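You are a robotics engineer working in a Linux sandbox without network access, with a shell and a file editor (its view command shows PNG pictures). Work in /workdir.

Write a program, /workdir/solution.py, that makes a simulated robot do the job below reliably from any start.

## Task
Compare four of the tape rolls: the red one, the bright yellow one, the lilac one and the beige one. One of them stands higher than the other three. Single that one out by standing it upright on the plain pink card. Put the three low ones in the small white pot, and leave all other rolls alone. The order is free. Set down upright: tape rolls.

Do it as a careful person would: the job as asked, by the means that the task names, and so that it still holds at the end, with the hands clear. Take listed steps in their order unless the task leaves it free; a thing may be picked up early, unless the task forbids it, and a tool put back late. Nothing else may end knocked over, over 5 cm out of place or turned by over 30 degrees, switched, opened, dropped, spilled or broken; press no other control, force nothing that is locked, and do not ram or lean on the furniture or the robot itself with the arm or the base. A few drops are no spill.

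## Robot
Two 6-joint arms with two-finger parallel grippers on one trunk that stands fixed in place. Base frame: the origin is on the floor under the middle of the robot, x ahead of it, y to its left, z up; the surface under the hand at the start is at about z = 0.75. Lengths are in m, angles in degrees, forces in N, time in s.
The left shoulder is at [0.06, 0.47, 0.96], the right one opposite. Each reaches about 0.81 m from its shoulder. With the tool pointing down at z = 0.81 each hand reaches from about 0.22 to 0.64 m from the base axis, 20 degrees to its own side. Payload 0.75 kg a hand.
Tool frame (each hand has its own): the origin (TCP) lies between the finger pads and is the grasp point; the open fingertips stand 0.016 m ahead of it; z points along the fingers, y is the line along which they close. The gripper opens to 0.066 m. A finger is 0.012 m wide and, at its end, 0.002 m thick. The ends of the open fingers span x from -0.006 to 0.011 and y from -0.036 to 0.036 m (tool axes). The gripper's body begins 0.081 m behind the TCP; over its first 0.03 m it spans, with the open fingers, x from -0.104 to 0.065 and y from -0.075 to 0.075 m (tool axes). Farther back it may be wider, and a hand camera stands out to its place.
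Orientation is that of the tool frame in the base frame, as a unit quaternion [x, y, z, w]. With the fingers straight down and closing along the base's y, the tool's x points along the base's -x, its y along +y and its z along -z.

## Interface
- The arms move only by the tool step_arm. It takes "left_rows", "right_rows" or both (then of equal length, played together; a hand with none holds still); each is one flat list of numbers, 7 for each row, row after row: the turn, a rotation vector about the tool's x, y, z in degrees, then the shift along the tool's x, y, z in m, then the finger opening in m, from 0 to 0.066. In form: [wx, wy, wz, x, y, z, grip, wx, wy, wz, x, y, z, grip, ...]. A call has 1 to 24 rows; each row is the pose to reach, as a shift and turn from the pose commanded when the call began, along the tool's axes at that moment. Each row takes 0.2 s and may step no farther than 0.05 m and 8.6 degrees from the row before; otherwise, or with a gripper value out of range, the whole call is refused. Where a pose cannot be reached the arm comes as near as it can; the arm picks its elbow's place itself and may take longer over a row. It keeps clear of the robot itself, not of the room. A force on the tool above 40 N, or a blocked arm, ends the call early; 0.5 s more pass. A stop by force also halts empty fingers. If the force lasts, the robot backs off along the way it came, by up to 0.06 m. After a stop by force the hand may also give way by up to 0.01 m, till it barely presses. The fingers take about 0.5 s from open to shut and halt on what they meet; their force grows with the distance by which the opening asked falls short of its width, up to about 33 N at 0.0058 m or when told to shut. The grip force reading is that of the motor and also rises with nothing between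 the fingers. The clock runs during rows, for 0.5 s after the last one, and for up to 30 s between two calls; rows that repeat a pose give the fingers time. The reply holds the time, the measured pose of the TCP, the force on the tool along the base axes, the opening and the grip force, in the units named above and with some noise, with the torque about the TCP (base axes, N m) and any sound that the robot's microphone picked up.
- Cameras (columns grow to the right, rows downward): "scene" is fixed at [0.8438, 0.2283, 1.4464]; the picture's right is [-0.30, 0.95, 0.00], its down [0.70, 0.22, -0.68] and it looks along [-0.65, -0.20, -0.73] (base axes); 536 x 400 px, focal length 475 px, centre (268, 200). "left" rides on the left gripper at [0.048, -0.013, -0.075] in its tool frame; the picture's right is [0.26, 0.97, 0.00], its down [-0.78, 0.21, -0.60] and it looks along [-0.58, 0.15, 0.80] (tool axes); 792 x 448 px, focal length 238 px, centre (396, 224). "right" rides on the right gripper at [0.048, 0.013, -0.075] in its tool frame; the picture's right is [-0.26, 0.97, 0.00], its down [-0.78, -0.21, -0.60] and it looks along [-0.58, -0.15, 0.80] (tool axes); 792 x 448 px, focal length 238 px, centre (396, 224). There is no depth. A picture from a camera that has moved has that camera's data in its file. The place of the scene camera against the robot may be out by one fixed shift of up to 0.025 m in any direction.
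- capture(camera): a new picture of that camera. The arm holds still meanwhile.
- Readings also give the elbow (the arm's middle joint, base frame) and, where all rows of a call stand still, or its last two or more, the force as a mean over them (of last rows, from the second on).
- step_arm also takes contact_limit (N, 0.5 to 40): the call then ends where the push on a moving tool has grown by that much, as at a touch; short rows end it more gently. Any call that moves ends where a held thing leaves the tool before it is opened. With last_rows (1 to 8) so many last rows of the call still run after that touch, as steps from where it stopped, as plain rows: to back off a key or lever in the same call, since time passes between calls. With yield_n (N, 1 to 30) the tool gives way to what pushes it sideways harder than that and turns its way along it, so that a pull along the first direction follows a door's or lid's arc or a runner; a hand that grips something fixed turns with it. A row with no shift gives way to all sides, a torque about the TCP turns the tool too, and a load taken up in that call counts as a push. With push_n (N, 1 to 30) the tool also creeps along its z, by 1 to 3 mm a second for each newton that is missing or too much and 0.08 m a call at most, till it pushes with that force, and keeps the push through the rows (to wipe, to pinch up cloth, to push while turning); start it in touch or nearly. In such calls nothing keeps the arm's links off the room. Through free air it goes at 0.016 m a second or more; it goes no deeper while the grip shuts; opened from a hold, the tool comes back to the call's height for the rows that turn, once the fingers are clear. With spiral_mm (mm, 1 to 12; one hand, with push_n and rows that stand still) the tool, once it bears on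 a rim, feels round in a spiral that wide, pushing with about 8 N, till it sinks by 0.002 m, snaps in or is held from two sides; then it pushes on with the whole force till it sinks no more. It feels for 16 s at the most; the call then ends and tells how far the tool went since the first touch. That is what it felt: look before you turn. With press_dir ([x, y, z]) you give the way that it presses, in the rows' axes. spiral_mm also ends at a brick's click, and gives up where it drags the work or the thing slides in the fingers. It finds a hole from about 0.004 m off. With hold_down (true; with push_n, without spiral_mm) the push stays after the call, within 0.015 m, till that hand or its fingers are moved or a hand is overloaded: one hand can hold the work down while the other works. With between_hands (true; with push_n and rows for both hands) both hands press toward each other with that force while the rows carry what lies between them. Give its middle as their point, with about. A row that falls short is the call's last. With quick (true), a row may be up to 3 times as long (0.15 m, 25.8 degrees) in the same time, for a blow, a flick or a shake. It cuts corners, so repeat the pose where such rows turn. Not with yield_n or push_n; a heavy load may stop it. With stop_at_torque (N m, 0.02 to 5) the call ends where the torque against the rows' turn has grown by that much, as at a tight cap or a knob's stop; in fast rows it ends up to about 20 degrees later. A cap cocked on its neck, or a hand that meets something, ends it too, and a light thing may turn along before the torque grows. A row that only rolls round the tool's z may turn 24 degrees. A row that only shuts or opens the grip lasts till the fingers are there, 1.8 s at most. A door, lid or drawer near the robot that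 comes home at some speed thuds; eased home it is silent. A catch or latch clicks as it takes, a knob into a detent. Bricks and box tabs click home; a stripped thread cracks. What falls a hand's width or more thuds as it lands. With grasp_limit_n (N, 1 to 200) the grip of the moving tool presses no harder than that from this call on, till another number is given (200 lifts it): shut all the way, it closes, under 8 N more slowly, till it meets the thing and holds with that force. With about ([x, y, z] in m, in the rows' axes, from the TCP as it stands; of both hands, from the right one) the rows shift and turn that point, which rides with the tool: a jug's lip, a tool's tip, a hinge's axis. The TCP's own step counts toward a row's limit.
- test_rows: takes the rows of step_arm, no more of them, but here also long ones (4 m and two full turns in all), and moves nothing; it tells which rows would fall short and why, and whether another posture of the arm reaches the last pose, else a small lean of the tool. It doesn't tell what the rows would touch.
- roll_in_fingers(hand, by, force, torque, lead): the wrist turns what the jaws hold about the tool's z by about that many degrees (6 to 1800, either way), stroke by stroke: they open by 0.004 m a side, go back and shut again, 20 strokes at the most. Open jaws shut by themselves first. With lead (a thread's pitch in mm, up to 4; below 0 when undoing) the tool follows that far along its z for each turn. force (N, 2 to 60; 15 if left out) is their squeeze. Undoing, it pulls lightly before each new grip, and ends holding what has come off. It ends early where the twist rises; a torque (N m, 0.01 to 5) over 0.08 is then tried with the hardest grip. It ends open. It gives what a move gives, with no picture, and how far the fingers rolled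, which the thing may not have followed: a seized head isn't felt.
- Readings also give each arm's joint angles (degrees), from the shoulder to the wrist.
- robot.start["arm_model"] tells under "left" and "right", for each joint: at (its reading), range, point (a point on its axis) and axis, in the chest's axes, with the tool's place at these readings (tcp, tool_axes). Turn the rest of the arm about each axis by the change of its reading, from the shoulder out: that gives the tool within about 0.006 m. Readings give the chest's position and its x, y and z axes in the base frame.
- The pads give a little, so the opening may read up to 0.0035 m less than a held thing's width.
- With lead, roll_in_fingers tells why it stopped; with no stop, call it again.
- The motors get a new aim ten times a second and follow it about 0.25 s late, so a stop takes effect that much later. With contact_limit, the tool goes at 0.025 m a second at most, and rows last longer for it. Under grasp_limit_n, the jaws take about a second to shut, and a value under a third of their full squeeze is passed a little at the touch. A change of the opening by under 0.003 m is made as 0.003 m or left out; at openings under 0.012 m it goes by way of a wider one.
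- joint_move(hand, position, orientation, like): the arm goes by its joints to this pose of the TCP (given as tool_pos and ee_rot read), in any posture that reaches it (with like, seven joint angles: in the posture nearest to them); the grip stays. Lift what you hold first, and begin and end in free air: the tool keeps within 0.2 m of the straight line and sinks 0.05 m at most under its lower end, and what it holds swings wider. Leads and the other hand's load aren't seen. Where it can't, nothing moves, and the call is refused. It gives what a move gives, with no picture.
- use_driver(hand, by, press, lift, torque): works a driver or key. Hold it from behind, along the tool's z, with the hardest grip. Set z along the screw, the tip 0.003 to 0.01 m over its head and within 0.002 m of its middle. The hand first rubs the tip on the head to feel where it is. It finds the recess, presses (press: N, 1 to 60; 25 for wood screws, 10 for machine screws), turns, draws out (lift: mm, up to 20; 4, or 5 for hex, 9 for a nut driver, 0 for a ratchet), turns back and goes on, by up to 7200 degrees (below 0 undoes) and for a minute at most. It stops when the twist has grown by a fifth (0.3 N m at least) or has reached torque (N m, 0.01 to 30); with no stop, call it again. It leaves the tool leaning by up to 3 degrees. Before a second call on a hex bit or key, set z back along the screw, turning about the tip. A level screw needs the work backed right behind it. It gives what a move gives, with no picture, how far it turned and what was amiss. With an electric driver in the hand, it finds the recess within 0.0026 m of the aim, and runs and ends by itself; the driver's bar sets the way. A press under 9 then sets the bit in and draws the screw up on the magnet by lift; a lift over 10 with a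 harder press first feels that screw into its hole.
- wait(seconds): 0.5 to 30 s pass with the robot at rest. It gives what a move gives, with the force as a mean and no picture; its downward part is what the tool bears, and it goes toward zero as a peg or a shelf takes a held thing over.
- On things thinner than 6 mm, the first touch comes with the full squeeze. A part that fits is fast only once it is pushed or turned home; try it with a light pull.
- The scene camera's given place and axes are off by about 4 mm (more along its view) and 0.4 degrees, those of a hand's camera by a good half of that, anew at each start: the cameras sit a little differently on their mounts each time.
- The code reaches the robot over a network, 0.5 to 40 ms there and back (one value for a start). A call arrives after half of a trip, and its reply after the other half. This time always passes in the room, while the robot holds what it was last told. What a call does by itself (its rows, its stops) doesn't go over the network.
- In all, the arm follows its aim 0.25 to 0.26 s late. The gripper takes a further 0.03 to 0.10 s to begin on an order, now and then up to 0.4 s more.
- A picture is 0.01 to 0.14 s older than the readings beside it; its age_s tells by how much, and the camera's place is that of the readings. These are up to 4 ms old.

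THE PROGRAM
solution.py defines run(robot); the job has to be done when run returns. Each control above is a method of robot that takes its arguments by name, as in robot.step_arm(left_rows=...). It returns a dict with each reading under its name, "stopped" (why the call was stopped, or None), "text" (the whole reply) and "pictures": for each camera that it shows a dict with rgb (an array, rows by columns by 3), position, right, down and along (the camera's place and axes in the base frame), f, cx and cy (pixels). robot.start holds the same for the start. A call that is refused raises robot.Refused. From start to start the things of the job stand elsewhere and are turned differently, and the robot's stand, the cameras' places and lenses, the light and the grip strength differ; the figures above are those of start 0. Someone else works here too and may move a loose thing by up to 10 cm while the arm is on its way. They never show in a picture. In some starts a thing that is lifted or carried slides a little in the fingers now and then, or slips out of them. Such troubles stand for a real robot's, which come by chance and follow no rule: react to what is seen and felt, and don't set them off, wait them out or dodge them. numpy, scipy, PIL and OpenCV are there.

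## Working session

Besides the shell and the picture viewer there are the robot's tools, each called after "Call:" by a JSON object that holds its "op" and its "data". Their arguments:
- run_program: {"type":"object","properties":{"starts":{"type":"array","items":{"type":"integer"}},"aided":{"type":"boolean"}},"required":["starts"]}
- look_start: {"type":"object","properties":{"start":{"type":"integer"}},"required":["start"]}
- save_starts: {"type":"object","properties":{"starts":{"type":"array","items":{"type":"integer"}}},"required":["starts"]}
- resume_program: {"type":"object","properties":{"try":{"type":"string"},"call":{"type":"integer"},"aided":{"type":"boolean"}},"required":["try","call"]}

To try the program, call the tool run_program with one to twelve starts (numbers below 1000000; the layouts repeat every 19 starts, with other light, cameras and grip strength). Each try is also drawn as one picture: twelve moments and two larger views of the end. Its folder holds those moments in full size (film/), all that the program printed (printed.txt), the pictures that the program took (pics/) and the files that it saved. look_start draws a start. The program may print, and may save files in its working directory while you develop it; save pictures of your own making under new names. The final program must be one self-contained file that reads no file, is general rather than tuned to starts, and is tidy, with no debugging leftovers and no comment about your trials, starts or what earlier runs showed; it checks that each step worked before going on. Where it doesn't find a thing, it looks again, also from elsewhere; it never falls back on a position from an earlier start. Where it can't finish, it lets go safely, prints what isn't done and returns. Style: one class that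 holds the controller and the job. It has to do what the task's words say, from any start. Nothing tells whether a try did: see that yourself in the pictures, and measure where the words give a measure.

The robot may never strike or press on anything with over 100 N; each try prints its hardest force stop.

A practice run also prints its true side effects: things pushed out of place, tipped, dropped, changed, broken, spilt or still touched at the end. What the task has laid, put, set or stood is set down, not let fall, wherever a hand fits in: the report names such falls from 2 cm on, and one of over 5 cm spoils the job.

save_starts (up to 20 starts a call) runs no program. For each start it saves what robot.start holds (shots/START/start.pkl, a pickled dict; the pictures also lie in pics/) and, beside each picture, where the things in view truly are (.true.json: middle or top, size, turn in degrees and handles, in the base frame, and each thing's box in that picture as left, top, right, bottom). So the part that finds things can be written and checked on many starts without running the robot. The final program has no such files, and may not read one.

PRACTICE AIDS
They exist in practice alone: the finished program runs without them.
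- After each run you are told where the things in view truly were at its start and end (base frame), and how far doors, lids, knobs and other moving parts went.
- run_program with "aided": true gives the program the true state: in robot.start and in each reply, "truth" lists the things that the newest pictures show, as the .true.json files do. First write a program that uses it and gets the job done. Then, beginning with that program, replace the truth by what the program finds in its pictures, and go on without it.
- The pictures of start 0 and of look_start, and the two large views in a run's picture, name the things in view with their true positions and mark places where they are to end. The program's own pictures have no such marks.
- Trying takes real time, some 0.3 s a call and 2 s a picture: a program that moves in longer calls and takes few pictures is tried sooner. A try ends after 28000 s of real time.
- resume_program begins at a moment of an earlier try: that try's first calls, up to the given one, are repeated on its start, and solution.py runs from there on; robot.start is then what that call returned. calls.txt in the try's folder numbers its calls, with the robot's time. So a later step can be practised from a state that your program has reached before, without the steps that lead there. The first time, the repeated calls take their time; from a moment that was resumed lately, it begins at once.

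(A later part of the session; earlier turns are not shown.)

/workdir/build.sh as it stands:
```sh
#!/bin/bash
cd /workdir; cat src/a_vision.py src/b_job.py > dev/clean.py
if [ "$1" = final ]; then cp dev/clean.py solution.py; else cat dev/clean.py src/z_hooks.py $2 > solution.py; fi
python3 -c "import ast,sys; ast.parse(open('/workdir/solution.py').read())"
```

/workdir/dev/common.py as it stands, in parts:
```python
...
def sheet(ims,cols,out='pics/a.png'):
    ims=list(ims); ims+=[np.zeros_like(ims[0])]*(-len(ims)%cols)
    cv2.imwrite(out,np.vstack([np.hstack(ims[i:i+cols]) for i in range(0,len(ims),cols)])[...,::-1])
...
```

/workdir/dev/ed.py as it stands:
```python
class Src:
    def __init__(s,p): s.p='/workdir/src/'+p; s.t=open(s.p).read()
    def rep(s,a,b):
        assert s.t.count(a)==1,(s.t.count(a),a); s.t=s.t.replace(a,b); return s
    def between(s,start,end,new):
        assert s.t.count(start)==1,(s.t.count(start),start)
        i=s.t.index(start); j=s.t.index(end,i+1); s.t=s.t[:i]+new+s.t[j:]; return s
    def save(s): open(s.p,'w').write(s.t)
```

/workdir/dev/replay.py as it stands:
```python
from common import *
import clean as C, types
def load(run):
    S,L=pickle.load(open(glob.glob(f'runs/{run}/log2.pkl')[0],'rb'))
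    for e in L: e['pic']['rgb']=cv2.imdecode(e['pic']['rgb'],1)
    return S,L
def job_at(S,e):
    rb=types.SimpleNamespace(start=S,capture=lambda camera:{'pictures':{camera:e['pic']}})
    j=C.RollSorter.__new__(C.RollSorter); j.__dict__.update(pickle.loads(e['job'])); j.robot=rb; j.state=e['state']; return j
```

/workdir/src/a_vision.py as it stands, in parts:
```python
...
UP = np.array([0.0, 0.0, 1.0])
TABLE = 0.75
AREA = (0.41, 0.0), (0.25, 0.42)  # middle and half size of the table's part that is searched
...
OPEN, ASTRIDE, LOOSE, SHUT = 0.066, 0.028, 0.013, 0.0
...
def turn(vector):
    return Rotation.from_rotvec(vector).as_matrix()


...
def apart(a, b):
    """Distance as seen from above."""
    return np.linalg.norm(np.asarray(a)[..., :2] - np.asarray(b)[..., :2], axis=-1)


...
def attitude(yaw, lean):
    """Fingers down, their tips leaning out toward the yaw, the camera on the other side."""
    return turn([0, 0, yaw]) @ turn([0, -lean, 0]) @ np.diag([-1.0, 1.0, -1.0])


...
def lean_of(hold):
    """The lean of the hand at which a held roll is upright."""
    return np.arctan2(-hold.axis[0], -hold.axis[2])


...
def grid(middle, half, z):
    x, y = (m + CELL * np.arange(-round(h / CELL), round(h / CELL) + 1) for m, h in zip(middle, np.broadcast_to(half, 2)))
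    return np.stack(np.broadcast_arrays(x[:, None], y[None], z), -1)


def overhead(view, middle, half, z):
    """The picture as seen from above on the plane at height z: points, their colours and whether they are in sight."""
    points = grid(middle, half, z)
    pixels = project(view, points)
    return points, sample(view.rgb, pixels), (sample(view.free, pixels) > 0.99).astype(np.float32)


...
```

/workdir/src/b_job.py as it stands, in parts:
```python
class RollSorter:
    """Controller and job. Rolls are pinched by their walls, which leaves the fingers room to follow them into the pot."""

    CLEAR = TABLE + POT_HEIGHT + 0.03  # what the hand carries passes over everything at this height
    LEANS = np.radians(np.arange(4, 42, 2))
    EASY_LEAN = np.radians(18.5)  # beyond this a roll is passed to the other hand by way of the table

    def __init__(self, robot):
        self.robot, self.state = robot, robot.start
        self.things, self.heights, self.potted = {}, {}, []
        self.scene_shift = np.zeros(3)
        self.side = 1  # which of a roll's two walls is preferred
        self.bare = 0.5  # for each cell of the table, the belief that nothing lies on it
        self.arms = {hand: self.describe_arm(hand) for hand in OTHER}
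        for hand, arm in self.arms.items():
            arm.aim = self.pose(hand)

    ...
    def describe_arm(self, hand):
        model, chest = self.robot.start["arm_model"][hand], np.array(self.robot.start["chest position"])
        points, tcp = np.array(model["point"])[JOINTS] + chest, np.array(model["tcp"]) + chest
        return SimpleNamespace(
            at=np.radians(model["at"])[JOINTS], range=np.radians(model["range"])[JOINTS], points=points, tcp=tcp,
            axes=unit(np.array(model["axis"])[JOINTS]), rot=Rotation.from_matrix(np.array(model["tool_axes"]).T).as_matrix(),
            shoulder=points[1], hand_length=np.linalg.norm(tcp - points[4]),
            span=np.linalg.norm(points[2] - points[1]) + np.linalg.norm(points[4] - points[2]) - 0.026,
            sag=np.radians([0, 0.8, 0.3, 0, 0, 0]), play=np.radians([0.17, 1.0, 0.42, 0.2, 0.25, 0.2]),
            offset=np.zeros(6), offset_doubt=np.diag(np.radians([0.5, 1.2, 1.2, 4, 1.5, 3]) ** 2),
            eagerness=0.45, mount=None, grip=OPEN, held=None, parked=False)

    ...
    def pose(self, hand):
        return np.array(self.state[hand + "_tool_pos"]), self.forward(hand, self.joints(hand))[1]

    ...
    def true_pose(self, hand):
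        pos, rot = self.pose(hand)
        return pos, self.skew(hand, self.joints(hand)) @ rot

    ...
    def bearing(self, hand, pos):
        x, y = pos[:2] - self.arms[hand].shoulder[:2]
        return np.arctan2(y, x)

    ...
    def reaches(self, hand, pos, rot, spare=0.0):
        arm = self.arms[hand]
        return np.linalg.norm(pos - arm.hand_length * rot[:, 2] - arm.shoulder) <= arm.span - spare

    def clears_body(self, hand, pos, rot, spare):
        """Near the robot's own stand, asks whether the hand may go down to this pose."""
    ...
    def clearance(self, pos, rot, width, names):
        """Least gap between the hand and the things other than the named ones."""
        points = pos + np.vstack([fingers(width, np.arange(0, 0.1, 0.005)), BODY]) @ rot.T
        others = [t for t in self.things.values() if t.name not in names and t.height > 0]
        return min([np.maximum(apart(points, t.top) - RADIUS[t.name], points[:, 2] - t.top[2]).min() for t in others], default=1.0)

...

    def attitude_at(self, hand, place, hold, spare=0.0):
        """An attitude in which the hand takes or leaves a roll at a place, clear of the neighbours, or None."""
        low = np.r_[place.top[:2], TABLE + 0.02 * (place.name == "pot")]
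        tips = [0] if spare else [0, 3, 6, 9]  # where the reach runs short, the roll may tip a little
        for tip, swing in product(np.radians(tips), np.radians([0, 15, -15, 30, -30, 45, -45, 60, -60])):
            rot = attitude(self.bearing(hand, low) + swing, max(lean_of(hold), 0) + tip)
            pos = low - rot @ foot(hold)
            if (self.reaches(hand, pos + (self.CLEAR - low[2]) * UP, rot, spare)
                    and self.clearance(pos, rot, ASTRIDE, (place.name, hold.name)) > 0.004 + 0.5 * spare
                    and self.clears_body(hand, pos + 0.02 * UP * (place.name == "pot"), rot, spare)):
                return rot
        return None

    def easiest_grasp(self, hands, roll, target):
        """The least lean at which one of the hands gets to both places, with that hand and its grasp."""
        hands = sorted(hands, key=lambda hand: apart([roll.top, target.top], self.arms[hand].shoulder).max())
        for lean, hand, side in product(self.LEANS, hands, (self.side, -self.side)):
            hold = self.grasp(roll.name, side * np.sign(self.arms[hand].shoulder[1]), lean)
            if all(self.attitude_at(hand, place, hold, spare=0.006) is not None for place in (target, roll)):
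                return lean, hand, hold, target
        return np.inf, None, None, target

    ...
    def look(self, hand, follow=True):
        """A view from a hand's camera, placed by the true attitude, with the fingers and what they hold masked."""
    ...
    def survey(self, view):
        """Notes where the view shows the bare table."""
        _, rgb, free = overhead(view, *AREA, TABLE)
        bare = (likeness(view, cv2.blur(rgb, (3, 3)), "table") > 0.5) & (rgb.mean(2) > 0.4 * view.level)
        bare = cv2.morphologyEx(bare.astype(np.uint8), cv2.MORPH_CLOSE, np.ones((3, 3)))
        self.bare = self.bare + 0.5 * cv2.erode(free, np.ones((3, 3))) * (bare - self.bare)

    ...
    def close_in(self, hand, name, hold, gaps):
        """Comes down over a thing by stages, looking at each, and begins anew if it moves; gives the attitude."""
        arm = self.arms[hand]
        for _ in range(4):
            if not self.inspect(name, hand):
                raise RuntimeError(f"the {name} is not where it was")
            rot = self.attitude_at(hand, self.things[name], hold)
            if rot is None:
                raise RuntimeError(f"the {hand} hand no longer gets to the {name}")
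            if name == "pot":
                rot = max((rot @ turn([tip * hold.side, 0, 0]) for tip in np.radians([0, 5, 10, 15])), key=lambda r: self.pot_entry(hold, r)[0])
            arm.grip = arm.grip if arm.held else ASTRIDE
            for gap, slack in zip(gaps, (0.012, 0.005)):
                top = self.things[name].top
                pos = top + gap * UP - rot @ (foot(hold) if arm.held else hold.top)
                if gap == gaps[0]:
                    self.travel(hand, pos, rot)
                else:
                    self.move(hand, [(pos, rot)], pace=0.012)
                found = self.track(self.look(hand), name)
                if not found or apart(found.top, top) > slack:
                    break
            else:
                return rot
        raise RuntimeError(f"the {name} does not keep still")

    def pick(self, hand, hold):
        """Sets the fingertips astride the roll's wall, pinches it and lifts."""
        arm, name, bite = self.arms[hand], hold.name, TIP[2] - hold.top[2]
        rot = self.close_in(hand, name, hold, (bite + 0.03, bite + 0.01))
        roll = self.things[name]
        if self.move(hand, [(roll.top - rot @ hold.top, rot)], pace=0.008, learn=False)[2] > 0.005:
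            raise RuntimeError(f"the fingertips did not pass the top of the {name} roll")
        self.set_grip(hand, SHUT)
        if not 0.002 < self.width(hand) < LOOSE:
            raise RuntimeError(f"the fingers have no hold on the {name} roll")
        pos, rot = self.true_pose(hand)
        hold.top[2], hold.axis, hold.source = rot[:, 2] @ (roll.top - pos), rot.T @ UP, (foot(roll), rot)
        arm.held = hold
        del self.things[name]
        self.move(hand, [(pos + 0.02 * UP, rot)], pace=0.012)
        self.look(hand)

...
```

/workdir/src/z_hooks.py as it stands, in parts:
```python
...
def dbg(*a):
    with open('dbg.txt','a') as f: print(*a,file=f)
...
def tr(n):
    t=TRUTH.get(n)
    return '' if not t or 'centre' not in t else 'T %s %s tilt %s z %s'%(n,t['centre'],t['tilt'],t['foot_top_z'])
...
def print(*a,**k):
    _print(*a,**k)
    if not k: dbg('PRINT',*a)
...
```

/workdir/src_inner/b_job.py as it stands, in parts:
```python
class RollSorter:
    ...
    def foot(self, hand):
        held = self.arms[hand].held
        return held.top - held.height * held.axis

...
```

```bash
cd /workdir; cat > dev/r2.py <<'E'
from replay import *
for run,idx in(('018_start21',(20,21,24,25,26)),('014_start1',range(60))):
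  S,L=load(run)
  for i in idx:
    if i>=len(L): break
    e=L[i]; j=job_at(S,e); h=e['cam']
    if h=='scene': continue
    a=j.arms[h]; p,R=j.true_pose(h); p0,R0=j.pose(h)
    if e['state'][h+'_joint angles'][3]>47: continue
    print(run,i,h,'elb',e['state'][h+'_joint angles'][3],'span %.3f'%a.span,'true %.3f read %.3f'%(np.linalg.norm(p-a.hand_length*R[:,2]-a.shoulder),np.linalg.norm(p0-a.hand_length*R0[:,2]-a.shoulder)),
      'yaw',np.degrees(np.arctan2(-R[1,0],-R[0,0])-j.bearing(h,p)).round(),'z',R[:,2],np.degrees(a.offset))
E
python3 dev/r2.py
```

```text
018_start21 20 right elb 46.4 span 0.580 true 0.576 read 0.577 yaw 4.0 z [ 0.08  0.12 -0.99] [ 0.   -0.14 -0.14 -4.24 -0.28 -0.58]
018_start21 21 right elb 31.7 span 0.580 true 0.595 read 0.596 yaw 14.0 z [-0.21  0.2  -0.96] [ 0.   -0.14 -0.14 -4.24 -0.28 -0.58]
018_start21 24 right elb 32.5 span 0.580 true 0.594 read 0.595 yaw 14.0 z [-0.21  0.2  -0.96] [ 0.   -0.14 -0.14 -4.24 -0.28 -0.58]
018_start21 25 right elb 35.0 span 0.580 true 0.592 read 0.593 yaw 13.0 z [-0.21  0.2  -0.96] [ 0.   -0.14 -0.14 -4.24 -0.28 -0.58]
018_start21 26 right elb 35.5 span 0.580 true 0.591 read 0.592 yaw 14.0 z [-0.2   0.21 -0.96] [ 0.   -0.14 -0.14 -4.24 -0.28 -0.58]
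014_start1 11 right elb 17.5 span 0.580 true 0.603 read 0.605 yaw 30.0 z [-0.22  0.13 -0.97] [ 0.   -0.18 -0.18 -4.07 -0.24  0.57]
014_start1 12 right elb 28.0 span 0.580 true 0.598 read 0.599 yaw 28.0 z [-0.25  0.12 -0.96] [ 0.   -0.18 -0.18 -4.07 -0.24  0.57]
014_start1 13 right elb 28.7 span 0.580 true 0.598 read 0.599 yaw 29.0 z [-0.25  0.12 -0.96] [ 0.   -0.18 -0.18 -4.07 -0.24  0.57]
014_start1 14 right elb 46.0 span 0.580 true 0.576 read 0.578 yaw -0.0 z [ 0.06  0.08 -0.99] [ 0.   -0.18 -0.18 -4.07 -0.24  0.57]
014_start1 20 right elb 19.3 span 0.580 true 0.604 read 0.604 yaw 29.0 z [-0.24  0.1  -0.97] [ 0.   -0.11 -0.11 -4.35 -0.07  0.51]
014_start1 21 right elb 29.1 span 0.580 true 0.598 read 0.598 yaw 29.0 z [-0.26  0.1  -0.96] [ 0.   -0.11 -0.11 -4.35 -0.07  0.51]
014_start1 22 right elb 27.6 span 0.580 true 0.599 read 0.599 yaw 29.0 z [-0.24  0.12 -0.96] [ 0.   -0.11 -0.11 -4.35 -0.07  0.51]
014_start1 23 right elb 19.9 span 0.580 true 0.604 read 0.604 yaw -4.0 z [-0.17 -0.16 -0.97] [ 0.   -0.11 -0.11 -4.35 -0.07  0.51]
```

```bash
cd /workdir; cat > dev/e4.py <<'E'
from ed import Src
b=Src('b_job.py')
b.rep("- 0.026,","- 0.029,")
b.between("    def attitude_at(self","    def easiest_grasp",'''    def attitude_at(self, hand, place, hold, spare=0.0):
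        """An attitude in which the hand takes or leaves a roll at a place, clear of the neighbours, or None."""
        at_pot = place.name == "pot"
        low = np.r_[place.top[:2], TABLE + 0.02 * at_pot]
        tips = [0] if spare else [0, 3, 6, 9]  # where the reach runs short, the roll may tip a little
        for tip, swing in product(np.radians(tips), np.radians([0, 15, -15, 30, -30, 45, -45, 60, -60])):
            rot = attitude(self.bearing(hand, low) + swing, max(lean_of(hold), 0) + tip)
            rots = [rot @ turn([bank * hold.side, 0, 0]) for bank in (self.BANKS if at_pot else [0])]
            poses = [(low - rot @ foot(hold), rot) for rot in rots]
            if all(self.reaches(hand, pos + (self.CLEAR - low[2]) * UP, rot, spare)
                   and self.clearance(pos, rot, ASTRIDE, (place.name, hold.name)) > 0.004 + 0.5 * spare for pos, rot in poses):
                if self.clears_body(hand, *poses[-1], spare):
                    return rots[0]
        return None

''')
b.rep("for tip in np.radians([0, 5, 10, 15])), key","for bank in self.BANKS), key")
b.rep("rot @ turn([tip * hold.side, 0, 0])","rot @ turn([bank * hold.side, 0, 0])")
b.rep("    EASY_LEAN =","    BANKS = np.radians([0, 5, 10, 15])  # tipped sideways, the fingers go deeper into the pot\n    EASY_LEAN =")
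b.save()
E
python3 dev/e4.py
cat > dev/x_drop.py <<'E'

# dev only: lets the first carry of each roll slip
class Dev(Dev):
    dropped=(); slip=False
    def view_from_above(s,h,place,*a,**k):
        held=s.arms[h].held
        if held and held.name not in s.dropped: s.dropped+=(held.name,); s.slip=True
        return super().view_from_above(h,place,*a,**k)
    def rows(s,h,poses):
        r=super().rows(h,poses); v=r[h+'_rows']
        if s.slip and s.arms[h].held and len(poses)>8:
            s.slip=False; k=int(np.random.default_rng(int(s.state['t']*10)).uniform(.3,.8)*len(poses))
            for i in range(k,min(k+2,len(poses)-2)): v[7*i+6]=0.024
            dbg('DROP at',poses[k][0])
        return r
    def recover(s,n,g):
        try: super().recover(n,g)
        finally: dbg('RECOVERED',tr(n))
E
./build.sh dev dev/x_drop.py
```

```text
(no output)
```

Call:
{"op": "run_program", "data": {"starts": [19,26,32,33], "aided": true}}

```text
start 19: the program ran to its end; ended at 502 s after 405 calls; force stops 0; side effects: tape map tipped; tape map was dropped, not set down; picture: runs/019_start19/film.png
truly, at the start (base frame, m): wide map tape roll middle [0.292, 0.039, 0.772], turned 49.0 degrees; pink journalling card middle [0.487, 0.201, 0.75], turned 125.0 degrees; spare red tape roll middle [0.386, 0.235, 0.757], turned 92.0 degrees; white cup top [0.47, 0.05, 0.754], turned 77.0 degrees; spare lilac tape roll middle [0.279, -0.129, 0.757], turned -81.0 degrees; spare mustard tape roll middle [0.386, -0.082, 0.757], turned -62.0 degrees; small white pot middle [0.47, 0.05, 0.785], turned 77.0 degrees; curl of backing paper middle [0.616, 0.162, 0.753], its own corners [[0.645, 0.172, 0.75], [0.597, 0.135, 0.75], [0.597, 0.135,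 0.756], [0.645, 0.172, 0.756]], 77% lying open; pen cap middle [0.549, 0.44, 0.756], turned -88.0 degrees; bead page marker middle [0.642, 0.079, 0.755], turned to 0.4 degrees (shut -100.0, open 100.0); bead page marker middle [0.643, 0.062, 0.755], turned to 0.4 degrees (shut -100.0, open 100.0); double-sided tape roll middle [0.588, -0.238, 0.754], turned 177.0 degrees; small kraft tape roll middle [0.66, -0.123, 0.756], turned -168.0 degrees; black journal pen middle [0.547, 0.494, 0.755], turned -88.0 degrees; playground photo middle [0.661, -0.208, 0.751], its own corners [[0.599, -0.181, 0.751], [0.613, -0.256, 0.751], [0.723, -0.235, 0.751], [0.709, -0.16, 0.751]], 100% lying open; botanical book page middle [0.658, -0.228, 0.75], its own corners [[0.57, -0.19, 0.75], [0.605, -0.308, 0.75], [0.747, -0.266, 0.75], [0.712, -0.148, 0.75]], 100% lying open
truly, at the end (base frame, m): wide map tape roll middle [0.447, 0.179, 0.772], turned 128.0 degrees; pink journalling card middle [0.488, 0.202, 0.75], turned 125.0 degrees; spare red tape roll middle [0.474, 0.051, 0.761], turned 75.0 degrees; white cup top [0.47, 0.05, 0.754], turned 77.0 degrees; spare lilac tape roll middle [0.475, 0.051, 0.776], turned -120.0 degrees; spare mustard tape roll middle [0.467, 0.047, 0.791], turned -37.0 degrees; pen cap middle [0.549, 0.44, 0.756], turned -88.0 degrees; black journal pen middle [0.547, 0.494, 0.755], turned -88.0 degrees; double-sided tape roll middle [0.588, -0.238, 0.754], turned 177.0 degrees; small white pot middle [0.47, 0.05, 0.785], turned 77.0 degrees
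truly, parts that move: bead page marker turns from -100 (shut) to 100 (open) degrees: 0.4 at the start, 0.4 to 0.4 on the way, 0.4 at the end; bead page marker turns from -100 (shut) to 100 (open) degrees: 0.4 at the start, 0.4 to 0.4 on the way, 0.4 at the end; bead page marker turns from -100 (shut) to 100 (open) degrees: 0.4 at the start, 0.4 to 0.4 on the way, 0.4 at the end; squared page turns from 0 (shut) to 180 (open) degrees: 180 at the start, 180 to 180 on the way, 180 at the end; journal front cover turns from 0 (shut) to 180 (open) degrees: 180 at the start, 180 to 180 on the way, 180 at the end; checked page turns from 0 (shut) to 180 (open) degrees: -0 at the start, -0 to -0 on the way, -0 at the end; tea-stained page turns from 0 (shut) to 180 (open) degrees: -0 at the start, -0 to -0 on the way, -0 at the end; blue page turns from 0 (shut) to 180 (open) degrees: -0 at the start, -0 to -0 on the way, -0 at the end
Heights in mm: lilac 15, red 15, yellow 15, beige 45
Trouble with the red roll: the red roll is no longer in the fingers.
Trouble with the lilac roll: the lilac roll is no longer in the fingers.
Trouble with the yellow roll: the spot for setting down is not free.
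Trouble with the yellow roll: the yellow roll is no longer in the fingers.
Trouble with the beige roll: the beige roll is no longer in the fingers.
Trouble with the beige roll: the beige roll is nowhere to be seen.
Trouble with the beige roll: the beige roll is nowhere to be seen.
Trouble with the beige roll: the beige roll is nowhere to be seen.
Trouble with the beige roll: the beige roll is nowhere to be seen.
Trouble with the beige roll: the beige roll is nowhere to be seen.
Trouble with the beige roll: the beige roll is nowhere to be seen.
Not done: the beige roll does not stand on the card.

start 26: the program ran to its end; ended at 239 s after 216 calls; force stops 0; side effects: none; picture: runs/019_start26/film.png
truly, at the start (base frame, m): wide map tape roll middle [0.335, 0.047, 0.772], turned 88.0 degrees; pink journalling card middle [0.475, -0.017, 0.75], turned -23.0 degrees; spare red tape roll middle [0.332, 0.201, 0.757], turned 6.0 degrees; white cup top [0.354, -0.039, 0.754], turned -167.0 degrees; spare lilac tape roll middle [0.462, -0.265, 0.757], turned -27.0 degrees; spare mustard tape roll middle [0.386, -0.22, 0.757], turned -160.0 degrees; small white pot middle [0.354, -0.039, 0.785], turned -167.0 degrees; curl of backing paper middle [0.616, 0.062, 0.753], its own corners [[0.645, 0.072, 0.75], [0.597, 0.035, 0.75], [0.597, 0.035, 0.756], [0.645, 0.072, 0.756]], 77% lying open; pen cap middle [0.549, 0.34, 0.756], turned -88.0 degrees; bead page marker middle [0.642, -0.021, 0.755], turned to 0.4 degrees (shut -100.0, open 100.0); bead page marker middle [0.643, -0.037, 0.755], turned to 0.4 degrees (shut -100.0, open 100.0); black journal pen middle [0.547, 0.394, 0.755], turned -88.0 degrees
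truly, at the end (base frame, m): wide map tape roll middle [0.474, -0.017, 0.773], turned 87.0 degrees; pink journalling card middle [0.475, -0.017, 0.75], turned -23.0 degrees; spare red tape roll middle [0.358, -0.037, 0.791], turned -14.0 degrees; spare lilac tape roll middle [0.359, -0.042, 0.776], turned 12.0 degrees; spare mustard tape roll middle [0.355, -0.043, 0.761], turned -136.0 degrees; pen cap middle [0.549, 0.34, 0.756], turned -88.0 degrees; black journal pen middle [0.547, 0.394, 0.755], turned -88.0 degrees; small white pot middle [0.354, -0.04, 0.785], turned -170.0 degrees; double-sided tape roll middle [0.588, -0.338, 0.754], turned 177.0 degrees; meadow sticker photo middle [0.616, 0.423, 0.751], turned -90.0 degrees; beach sticker photo middle [0.616, 0.507, 0.751], turned -90.0 degrees
truly, parts that move: bead page marker turns from -100 (shut) to 100 (open) degrees: 0.4 at the start, 0.4 to 0.4 on the way, 0.4 at the end; bead page marker turns from -100 (shut) to 100 (open) degrees: 0.4 at the start, 0.4 to 0.4 on the way, 0.4 at the end; bead page marker turns from -100 (shut) to 100 (open) degrees: 0.4 at the start, 0.4 to 0.4 on the way, 0.4 at the end; squared page turns from 0 (shut) to 180 (open) degrees: 180 at the start, 180 to 180 on the way, 180 at the end; journal front cover turns from 0 (shut) to 180 (open) degrees: 180 at the start, 180 to 180 on the way, 180 at the end; checked page turns from 0 (shut) to 180 (open) degrees: -0 at the start, -0 to -0 on the way, -0 at the end; tea-stained page turns from 0 (shut) to 180 (open) degrees: -0 at the start, -0 to -0 on the way, -0 at the end; blue page turns from 0 (shut) to 180 (open) degrees: -0 at the start, -0 to -0 on the way, -0 at the end
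Heights in mm: lilac 15, red 15, yellow 15, beige 45
Trouble with the yellow roll: the yellow roll is no longer in the fingers.
Trouble with the lilac roll: the lilac roll is no longer in the fingers.
Trouble with the red roll: the red roll is no longer in the fingers.
Trouble with the beige roll: the beige roll is no longer in the fingers.

start 32: the program ran to its end; ended at 287 s after 258 calls; force stops 0; side effects: none; picture: runs/019_start32/film.png
truly, at the start (base frame, m): wide map tape roll middle [0.378, 0.043, 0.772], turned -2.0 degrees; pink journalling card middle [0.413, 0.179, 0.75], turned 157.0 degrees; spare red tape roll middle [0.297, 0.179, 0.757], turned -57.0 degrees; spare lilac tape roll middle [0.385, -0.141, 0.757], turned 70.0 degrees; spare mustard tape roll middle [0.294, -0.145, 0.757], turned -140.0 degrees; small white pot middle [0.477, 0.055, 0.785], turned -127.0 degrees; curl of backing paper middle [0.616, 0.162, 0.753], its own corners [[0.645, 0.172, 0.75], [0.597, 0.135, 0.75], [0.597, 0.135, 0.756], [0.645, 0.172, 0.756]], 77% lying open; pen cap middle [0.549, 0.44, 0.756], turned -88.0 degrees; double-sided tape roll middle [0.588, -0.238, 0.754], turned 177.0 degrees; bead page marker middle [0.642, 0.079, 0.755], turned to 0.4 degrees (shut -100.0, open 100.0); bead page marker middle [0.643, 0.063, 0.755], turned to 0.4 degrees (shut -100.0, open 100.0); black journal pen middle [0.547, 0.494, 0.755], turned -88.0 degrees; small kraft tape roll middle [0.66, -0.123, 0.756], turned -168.0 degrees; playground photo middle [0.661, -0.208, 0.751], its own corners [[0.599, -0.18, 0.751], [0.613, -0.256, 0.751], [0.723, -0.235, 0.751], [0.709, -0.16, 0.751]], 100% lying open; botanical book page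 middle [0.658, -0.228, 0.75], its own corners [[0.57, -0.19, 0.75], [0.605, -0.308, 0.75], [0.747, -0.266, 0.75], [0.712, -0.148, 0.75]], 100% lying open; wide lime tape roll middle [0.731, 0.391, 0.766], turned 67.0 degrees
truly, at the end (base frame, m): wide map tape roll middle [0.414, 0.18, 0.773], turned 35.0 degrees; pink journalling card middle [0.413, 0.179, 0.75], turned 157.0 degrees; spare red tape roll middle [0.481, 0.054, 0.761], turned -38.0 degrees; white cup top [0.477, 0.055, 0.754], turned -127.0 degrees; spare lilac tape roll middle [0.48, 0.056, 0.791], turned 99.0 degrees; spare mustard tape roll middle [0.482, 0.055, 0.776], turned -115.0 degrees; pen cap middle [0.549, 0.44, 0.756], turned -88.0 degrees; black journal pen middle [0.547, 0.494, 0.755], turned -88.0 degrees; double-sided tape roll middle [0.588, -0.238, 0.754], turned 177.0 degrees; small white pot middle [0.477, 0.055, 0.785], turned -127.0 degrees
truly, parts that move: bead page marker turns from -100 (shut) to 100 (open) degrees: 0.4 at the start, 0.4 to 0.4 on the way, 0.4 at the end; bead page marker turns from -100 (shut) to 100 (open) degrees: 0.4 at the start, 0.4 to 0.4 on the way, 0.4 at the end; squared page turns from 0 (shut) to 180 (open) degrees: 180 at the start, 180 to 180 on the way, 180 at the end; journal front cover turns from 0 (shut) to 180 (open) degrees: 180 at the start, 180 to 180 on the way, 180 at the end; checked page turns from 0 (shut) to 180 (open) degrees: -0 at the start, -0 to -0 on the way, -0 at the end; tea-stained page turns from 0 (shut) to 180 (open) degrees: -0 at the start, -0 to -0 on the way, -0 at the end; blue page turns from 0 (shut) to 180 (open) degrees: -0 at the start, -0 to -0 on the way, -0 at the end
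Heights in mm: lilac 14, red 15, yellow 15, beige 45
Trouble with the red roll: the red roll is no longer in the fingers.
Trouble with the yellow roll: the yellow roll is no longer in the fingers.
Trouble with the lilac roll: the lilac roll is no longer in the fingers.
Trouble with the beige roll: the beige roll is no longer in the fingers.

start 33: the program ran to its end; ended at 261 s after 236 calls; force stops 0; side effects: none; picture: runs/019_start33/film.png
truly, at the start (base frame, m): wide map tape roll middle [0.284, -0.045, 0.772], turned -69.0 degrees; pink journalling card middle [0.395, 0.093, 0.75], turned -122.0 degrees; spare red tape roll middle [0.338, 0.187, 0.757], turned -27.0 degrees; white cup top [0.419, -0.057, 0.754], turned -171.0 degrees; spare lilac tape roll middle [0.321, -0.2, 0.757], turned 18.0 degrees; spare mustard tape roll middle [0.349, -0.134, 0.757], turned -82.0 degrees; small white pot middle [0.419, -0.057, 0.785], turned -171.0 degrees; curl of backing paper middle [0.566, 0.112, 0.753], its own corners [[0.595, 0.122, 0.75], [0.547, 0.085, 0.75], [0.547, 0.085, 0.756], [0.595, 0.122, 0.756]], 77% lying open; bead page marker middle [0.592, 0.029, 0.755], turned to 0.4 degrees (shut -100.0, open 100.0); bead page marker middle [0.593, 0.013, 0.755], turned to 0.4 degrees (shut -100.0, open 100.0); double-sided tape roll middle [0.538, -0.288, 0.754], turned 177.0 degrees; small kraft tape roll middle [0.61, -0.173, 0.756], turned -168.0 degrees; pen cap middle [0.499, 0.39, 0.756], turned -88.0 degrees; playground photo middle [0.611, -0.258, 0.751], its own corners [[0.549, -0.23, 0.751], [0.563, -0.306, 0.751], [0.673, -0.285, 0.751], [0.659, -0.21, 0.751]], 100% lying open; botanical book page middle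 [0.608, -0.278, 0.75], its own corners [[0.52, -0.24, 0.75], [0.555, -0.358, 0.75], [0.697, -0.316, 0.75], [0.662, -0.198, 0.75]], 100% lying open; black tape roll middle [0.669, -0.167, 0.756], turned 145.0 degrees
truly, at the end (base frame, m): wide map tape roll middle [0.396, 0.092, 0.773], turned -54.0 degrees; pink journalling card middle [0.397, 0.09, 0.75], turned -122.0 degrees; spare red tape roll middle [0.421, -0.057, 0.791], turned -80.0 degrees; white cup top [0.419, -0.057, 0.754], turned -172.0 degrees; spare lilac tape roll middle [0.422, -0.059, 0.761], turned 29.0 degrees; spare mustard tape roll middle [0.42, -0.059, 0.776], turned -108.0 degrees; pen cap middle [0.499, 0.39, 0.756], turned -88.0 degrees; black journal pen middle [0.497, 0.444, 0.755], turned -88.0 degrees; double-sided tape roll middle [0.538, -0.288, 0.754], turned 177.0 degrees; small white pot middle [0.419, -0.057, 0.785], turned -172.0 degrees; botanical book page middle [0.608, -0.278, 0.75], its own corners [[0.52, -0.24, 0.75], [0.555, -0.358, 0.75], [0.697, -0.316, 0.75], [0.662, -0.198, 0.75]], 100% lying open; playground photo middle [0.611, -0.258, 0.751], its own corners [[0.549, -0.23, 0.751], [0.563, -0.306, 0.751], [0.673, -0.285, 0.751], [0.659, -0.21, 0.751]], 100% lying open; poem page middle [0.635, -0.356, 0.751], its own corners [[0.583, -0.245, 0.751], [0.516, -0.385, 0.75], [0.687, -0.465, 0.763], [0.755, -0.328, 0.75]], 100% lying open
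truly, parts that move: bead page marker turns from -100 (shut) to 100 (open) degrees: 0.4 at the start, 0.4 to 0.4 on the way, 0.4 at the end; bead page marker turns from -100 (shut) to 100 (open) degrees: 0.4 at the start, 0.4 to 0.4 on the way, 0.4 at the end; bead page marker turns from -100 (shut) to 100 (open) degrees: 0.4 at the start, 0.4 to 0.4 on the way, 0.4 at the end; squared page turns from 0 (shut) to 180 (open) degrees: 180 at the start, 180 to 180 on the way, 180 at the end; journal front cover turns from 0 (shut) to 180 (open) degrees: 180 at the start, 180 to 180 on the way, 180 at the end; checked page turns from 0 (shut) to 180 (open) degrees: -0 at the start, -0 to -0 on the way, -0 at the end; tea-stained page turns from 0 (shut) to 180 (open) degrees: -0 at the start, -0 to -0 on the way, -0 at the end; blue page turns from 0 (shut) to 180 (open) degrees: -0 at the start, -0 to -0 on the way, -0 at the end
Heights in mm: lilac 14, red 15, yellow 15, beige 44
Trouble with the lilac roll: the lilac roll is no longer in the fingers.
Trouble with the yellow roll: the yellow roll is no longer in the fingers.
Trouble with the red roll: the red roll is no longer in the fingers.
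Trouble with the beige roll: the beige roll is no longer in the fingers.
```

```bash
cd /workdir; cat > dev/s2.py <<'E'
import re,glob,sys,numpy as np
for p in sys.argv[1:]:
  for d in sorted(glob.glob(f'runs/{p}_*')):
    o=[];cur=[]
    for l in list(open(d+'/dbg.txt'))+['GRIP']:
        m=re.match(r'  held \[(.*?)\] axis \[(.*?)\] match (\S+)',l)
        if m and float(m[3])>.6: cur.append(np.array(m[1].split(),float))
        if l.startswith('GRIP') and cur:
            c=np.array(cur[:4]); o.append('%.1f'%np.abs(c-c[0]).max()+'(z%.0f)'%c[0,2]); cur=[]
    print(d[5:],*o)
E
python3 dev/s2.py 013 014 015 018; grep -B12 -A6 "is not free" runs/019_start19/dbg.txt | sed 's/  */ /g;s/\[ /[/g' | cut -c1-170; grep -h "DROP\|RECOVERED" runs/019_*/dbg.txt | cut -c1-100 | paste - - | head -20
```

```text
013_start0 0.7(z5) 0.3(z5) 0.5(z4) 0.3(z3) 0.5(z5) 0.7(z-1)
013_start3 0.5(z5) 0.5(z7) 0.7(z6) 0.7(z-0)
014_start1 1.2(z3) 1.6(z4) 0.7(z6) 0.9(z-1)
014_start11 0.6(z4) 1.0(z5) 0.7(z4) 0.8(z4) 0.5(z-0)
014_start14 0.4(z6) 0.4(z4) 0.6(z5) 0.3(z6) 0.3(z-1)
014_start15 0.6(z5) 1.1(z4) 0.6(z5) 0.8(z7) 0.4(z-4)
014_start16 0.6(z5) 1.0(z5) 0.7(z4) 1.0(z6) 0.8(z-2) 1.2(z-1)
014_start2
014_start4 1.0(z5) 0.5(z5) 0.9(z19) 1.0(z-2)
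014_start8 0.7(z5) 0.7(z4) 0.7(z6) 0.7(z6) 0.5(z-2) 0.7(z-2)
015_start10 0.7(z6) 0.6(z4) 1.1(z5)
015_start17 0.9(z5) 0.5(z5) 0.5(z5) 0.7(z5) 0.5(z-1)
015_start2 0.8(z4) 0.9(z5) 0.7(z6) 1.0(z-4)
015_start3 1.4(z6) 0.5(z5) 1.0(z5) 0.9(z6) 0.6(z-2)
015_start7 0.4(z4) 0.9(z7) 0.6(z5) 0.3(z-1)
015_start9 0.5(z5) 0.6(z2) 0.5(z4) 0.5(z6) 0.4(z-3)
018_start10 1.2(z3) 0.4(z4) 0.9(z5) 0.5(z-1)
018_start20 0.7(z4) 0.8(z5) 1.4(z5) 0.6(z-2)
018_start21 0.8(z8) 0.6(z5) 0.8(z7) 0.3(z-4)
018_start24 0.9(z6) 1.1(z7) 0.6(z6) 0.6(z4) 0.6(z-1)
018_start25 1.0(z5) 0.8(z6) 0.5(z6) 0.7(z5) 0.7(z-1)
018_start31 0.6(z6) 0.5(z4) 0.3(z6) 0.7(z5) 0.9(z-1)
 find yellow [0.339 -0.0409 0.7676] h 0.0152 match 0.91 seen 0.86 col 1.00 dT [1. -3.9 2.6] skew [-0.5 -2.4 1.3] cpu 0.10
right t 171.9 goal [0.325 -0.0292 0.7935] err [-0.2 0.2 -0.7] [0.1 0. -0.2] F [0.3, 1.0, 5.3] w 0.0276 elb 78.6 T yellow [0.338, -0.037, 0.757] tilt 0 z [0.75, 0.765] 
 PIC 50 right call 158
 find yellow [0.3393 -0.041 0.7677] h 0.0152 match 0.91 seen 0.77 col 1.00 dT [1.3 -4. 2.7] skew [-0.5 -2.4 1.4] cpu 0.07
right t 173.3 goal [0.3253 -0.0293 0.7734] err [-0.4 0.7 -0.7] [0. 0.1 -0.1] F [1.9, 1.6, 6.6] w 0.0276 elb 78.7 T yellow [0.338, -0.037, 0.757] tilt 0 z [0.75, 0.765] 
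GRIP right 0.0 -> 0.0078 t 174.3 T yellow [0.338, -0.036, 0.758] tilt 1 z [0.75, 0.766] T pot [0.47, 0.05, 0.785] tilt 0 z [0.75, 0.82]
right t 175.4 goal [0.3252 -0.0284 0.7925] err [1.1 0.1 0.3] [0.1 -0.2 -0. ] F [2.0, 5.7, -9.9] w 0.0077 elb 78.4 T yellow [0.339, -0.035, 0.779] tilt 2 z [0.77, 0.787] 
 PIC 51 right call 162
 held [2.1 -17.6 4. ] axis [-1.2 0.5] match 0.86 col 1.00 T yellow [0.339, -0.035, 0.779] tilt 2 z [0.77, 0.787]
right t 177.4 goal [0.3448 -0.0894 0.8959] err [0.9 1.3 1.4] [-0.1 -0.2 -0.1] F [11.7, 16.6, -1.8] w 0.0077 elb 84.8 T yellow [0.359, -0.095, 0.884] tilt 2 z [0.875, 0.89
 PIC 52 right call 164
 held [1.9 -17.6 4.4] axis [-1.4 0.8] match 0.85 col 1.00 T yellow [0.359, -0.095, 0.884] tilt 2 z [0.875, 0.892]
PRINT Trouble with the yellow roll: the spot for setting down is not free.
DROP at [0.4355 -0.0353 0.9011]
 SOUND ['heard: thud']
right t 179.9 goal [0.4874 -0.0034 0.8956] err [0.1 -1.9 -4.6] [-0.7 0.2 0.1] F [-16.9, -17.1, -0.2] w 0.0 elb 52.5 T yellow [0.411, -0.063, 0.757] tilt 0 z [0.75, 0.765]
RECOVERED T yellow [0.411, -0.063, 0.757] tilt 0 z [0.75, 0.765]
PRINT Trouble with the yellow roll: the yellow roll is no longer in the fingers.
RELEASE T yellow [0.411, -0.063, 0.757] tilt 0 z [0.75, 0.765] T pot [0.47, 0.05, 0.785] tilt 0 z [0.75, 0.82] entry (np.float64(0.01562615246660939), array([0.007, -0. ,
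DROP at [0.4059 0.1851 0.8827]	RECOVERED T red [0.394, 0.231, 0.757] tilt 0 z [0.75, 0.765]
DROP at [ 0.3231 -0.085   0.8839]	RECOVERED T lilac [0.305, -0.111, 0.757] tilt 0 z [0.75, 0.765]
DROP at [ 0.4355 -0.0353  0.9011]	RECOVERED T yellow [0.411, -0.063, 0.757] tilt 0 z [0.75, 0.765]
RECOVERED T yellow [0.411, -0.063, 0.757] tilt 0 z [0.75, 0.765]	DROP at [0.4235 0.1598 0.901 ]
RECOVERED T beige [0.447, 0.179, 0.772] tilt 89 z [0.744, 0.801]	RECOVERED T beige [0.447, 0.179, 0.772] tilt 89 z [0.744, 0.801]
RECOVERED T beige [0.447, 0.179, 0.772] tilt 89 z [0.744, 0.801]	RECOVERED T beige [0.447, 0.179, 0.772] tilt 89 z [0.744, 0.801]
RECOVERED T beige [0.447, 0.179, 0.772] tilt 89 z [0.744, 0.801]	RECOVERED T beige [0.447, 0.179, 0.772] tilt 89 z [0.744, 0.801]
DROP at [ 0.3806 -0.1942  0.878 ]	RECOVERED T yellow [0.384, -0.219, 0.757] tilt 0 z [0.75, 0.765]
DROP at [ 0.4273 -0.1595  0.8884]	RECOVERED T lilac [0.447, -0.21, 0.757] tilt 0 z [0.75, 0.765]
DROP at [0.3878 0.1751 0.8812]	RECOVERED T red [0.393, 0.223, 0.757] tilt 0 z [0.75, 0.765]
DROP at [0.335  0.0541 0.9226]	RECOVERED T beige [0.336, 0.058, 0.772] tilt 0 z [0.75, 0.795]
DROP at [0.3481 0.1512 0.8826]	RECOVERED T red [0.331, 0.172, 0.757] tilt 0 z [0.75, 0.765]
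DROP at [ 0.3187 -0.0985  0.8878]	RECOVERED T yellow [0.3, -0.137, 0.757] tilt 0 z [0.75, 0.765]
DROP at [ 0.3698 -0.0916  0.8832]	RECOVERED T lilac [0.383, -0.132, 0.757] tilt 0 z [0.75, 0.765]
DROP at [0.3724 0.0406 0.9182]	RECOVERED T beige [0.392, 0.042, 0.772] tilt 0 z [0.75, 0.795]
DROP at [ 0.3397 -0.1671  0.8782]	RECOVERED T lilac [0.331, -0.211, 0.757] tilt 0 z [0.75, 0.765]
DROP at [ 0.3529 -0.1166  0.8783]	RECOVERED T yellow [0.353, -0.135, 0.757] tilt 0 z [0.75, 0.765]
DROP at [0.2853 0.0874 0.9029]	RECOVERED T red [0.292, 0.103, 0.757] tilt 0 z [0.75, 0.765]
DROP at [0.3458 0.0295 0.9174]	RECOVERED T beige [0.35, 0.045, 0.772] tilt 0 z [0.75, 0.795]
```

```bash
cd /workdir; cat > dev/b1.py <<'E'
from replay import *
S,L=load(sys.argv[1]); ims=[]
for i in eval(sys.argv[2]):
    e=L[i]; j=job_at(S,e); v=j.look(e['cam']); _,rgb,free=C.overhead(v,*C.AREA,C.TABLE)
    a=np.clip(rgb*(.35+.65*free[...,None]),0,255).astype(np.uint8); b=np.repeat((j.bare*255).astype(np.uint8)[...,None],3,2); b[j.bare<=.6,2]=160
    ims+=[a[::-1,::-1].copy(),b[::-1,::-1].copy()]
sheet(ims,4)
E
python3 dev/b1.py 019_start19 "[1,6,47,48,50,51,52,53]"; grep PLAN runs/019_start19/dbg.txt
```

```text
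PLAN red left lean 10 side 1.0 pot [0.4714 0.0478 0.8187] cpu 0.01
PLAN red left lean 10 side 1.0 pot [0.4713 0.0484 0.8186] cpu 0.01
PLAN lilac right lean 4 side -1.0 spot [0.37 0.   0.75] cpu 3.96
PLAN lilac right lean 4 side -1.0 spot [0.37 0.   0.75] cpu 2.97
PLAN lilac left lean 10 side 1.0 pot [0.4711 0.0487 0.8186] cpu 0.01
PLAN yellow right lean 4 side -1.0 spot [ 0.31 -0.06  0.75] cpu 3.80
PLAN yellow right lean 4 side 1.0 spot [ 0.32 -0.05  0.75] cpu 0.09
PLAN yellow left lean 10 side -1.0 pot [0.4712 0.0487 0.8187] cpu 0.02
PLAN beige left lean 4 side 1.0 card [0.488 0.2   0.75 ] cpu 0.24
```

View /workdir/pics/a.png

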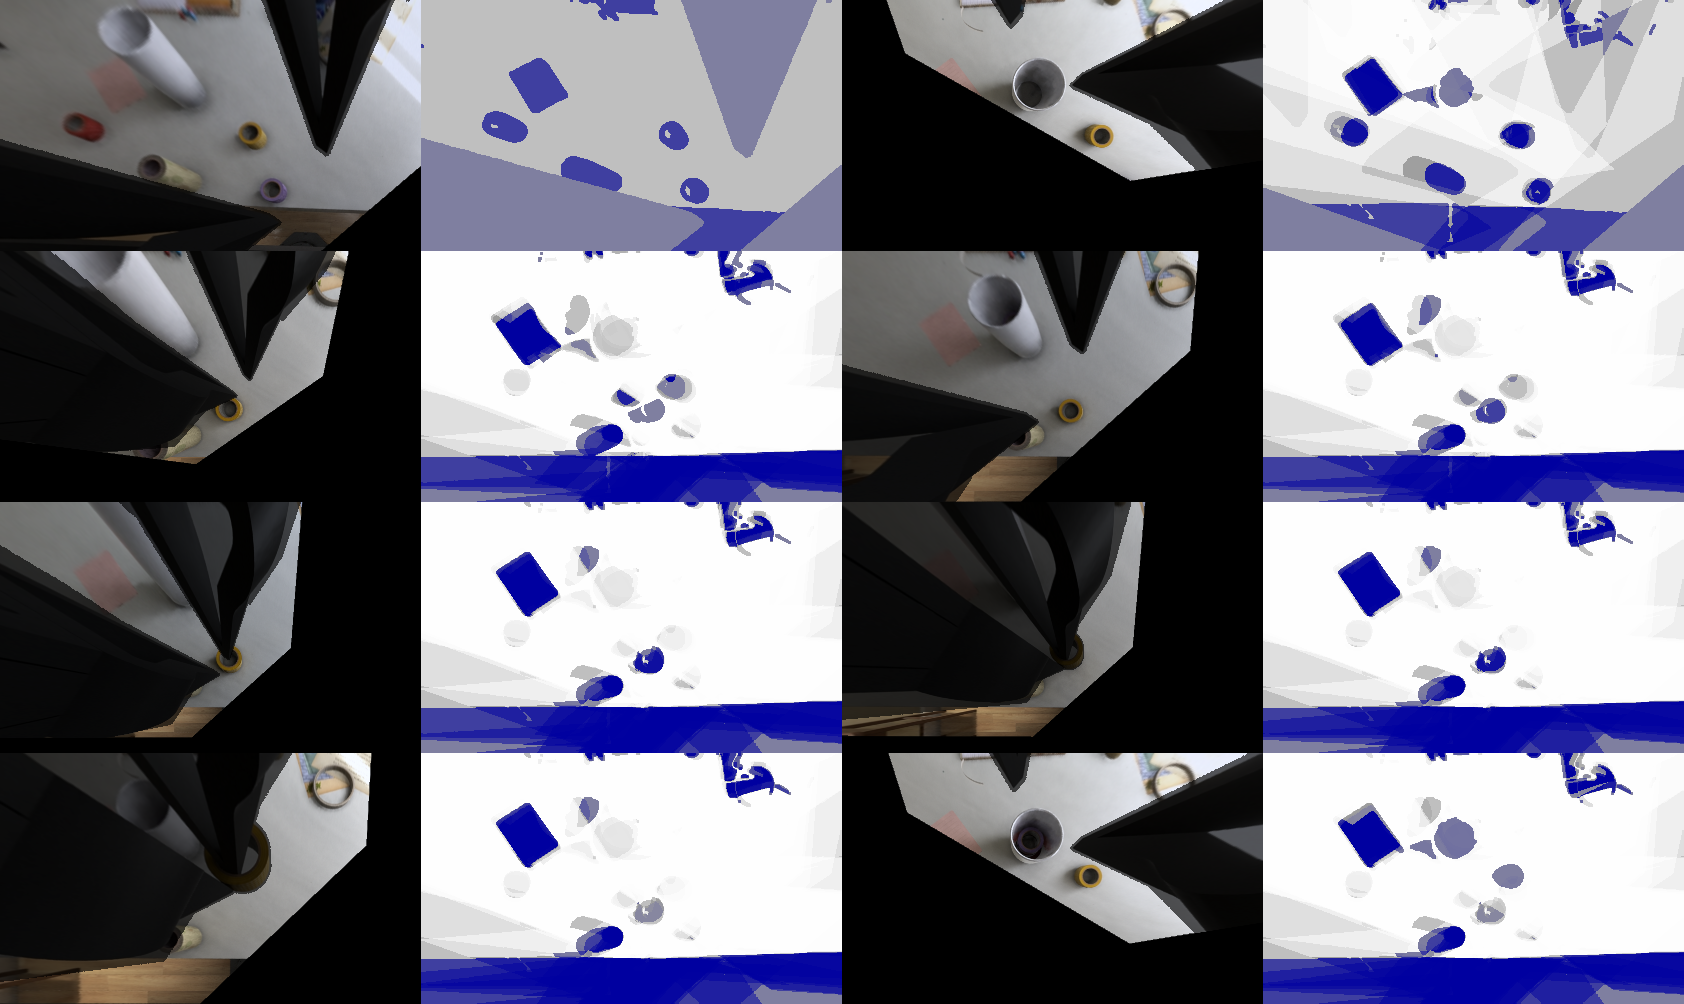

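```bash
cd /workdir; cat > dev/e5.py <<'E'
from ed import Src
b=Src('b_job.py')
b.rep("""        del self.things[name]
""","""        del self.things[name]
        self.bare[apart(grid(*AREA, TABLE), roll.top) < 0.035] = 1
""")
b.rep("self.bare = 0.5  # for each cell of the table, the belief that nothing lies on it","self.bare = np.full(grid(*AREA, TABLE).shape[:2], 0.5)  # for each cell of the table, the belief that nothing lies on it")
b.rep("self.bare = self.bare + 0.5 *","self.bare += 0.5 *")
b.save()
E
python3 dev/e5.py; ./build.sh dev
```

```text
(no output)
```

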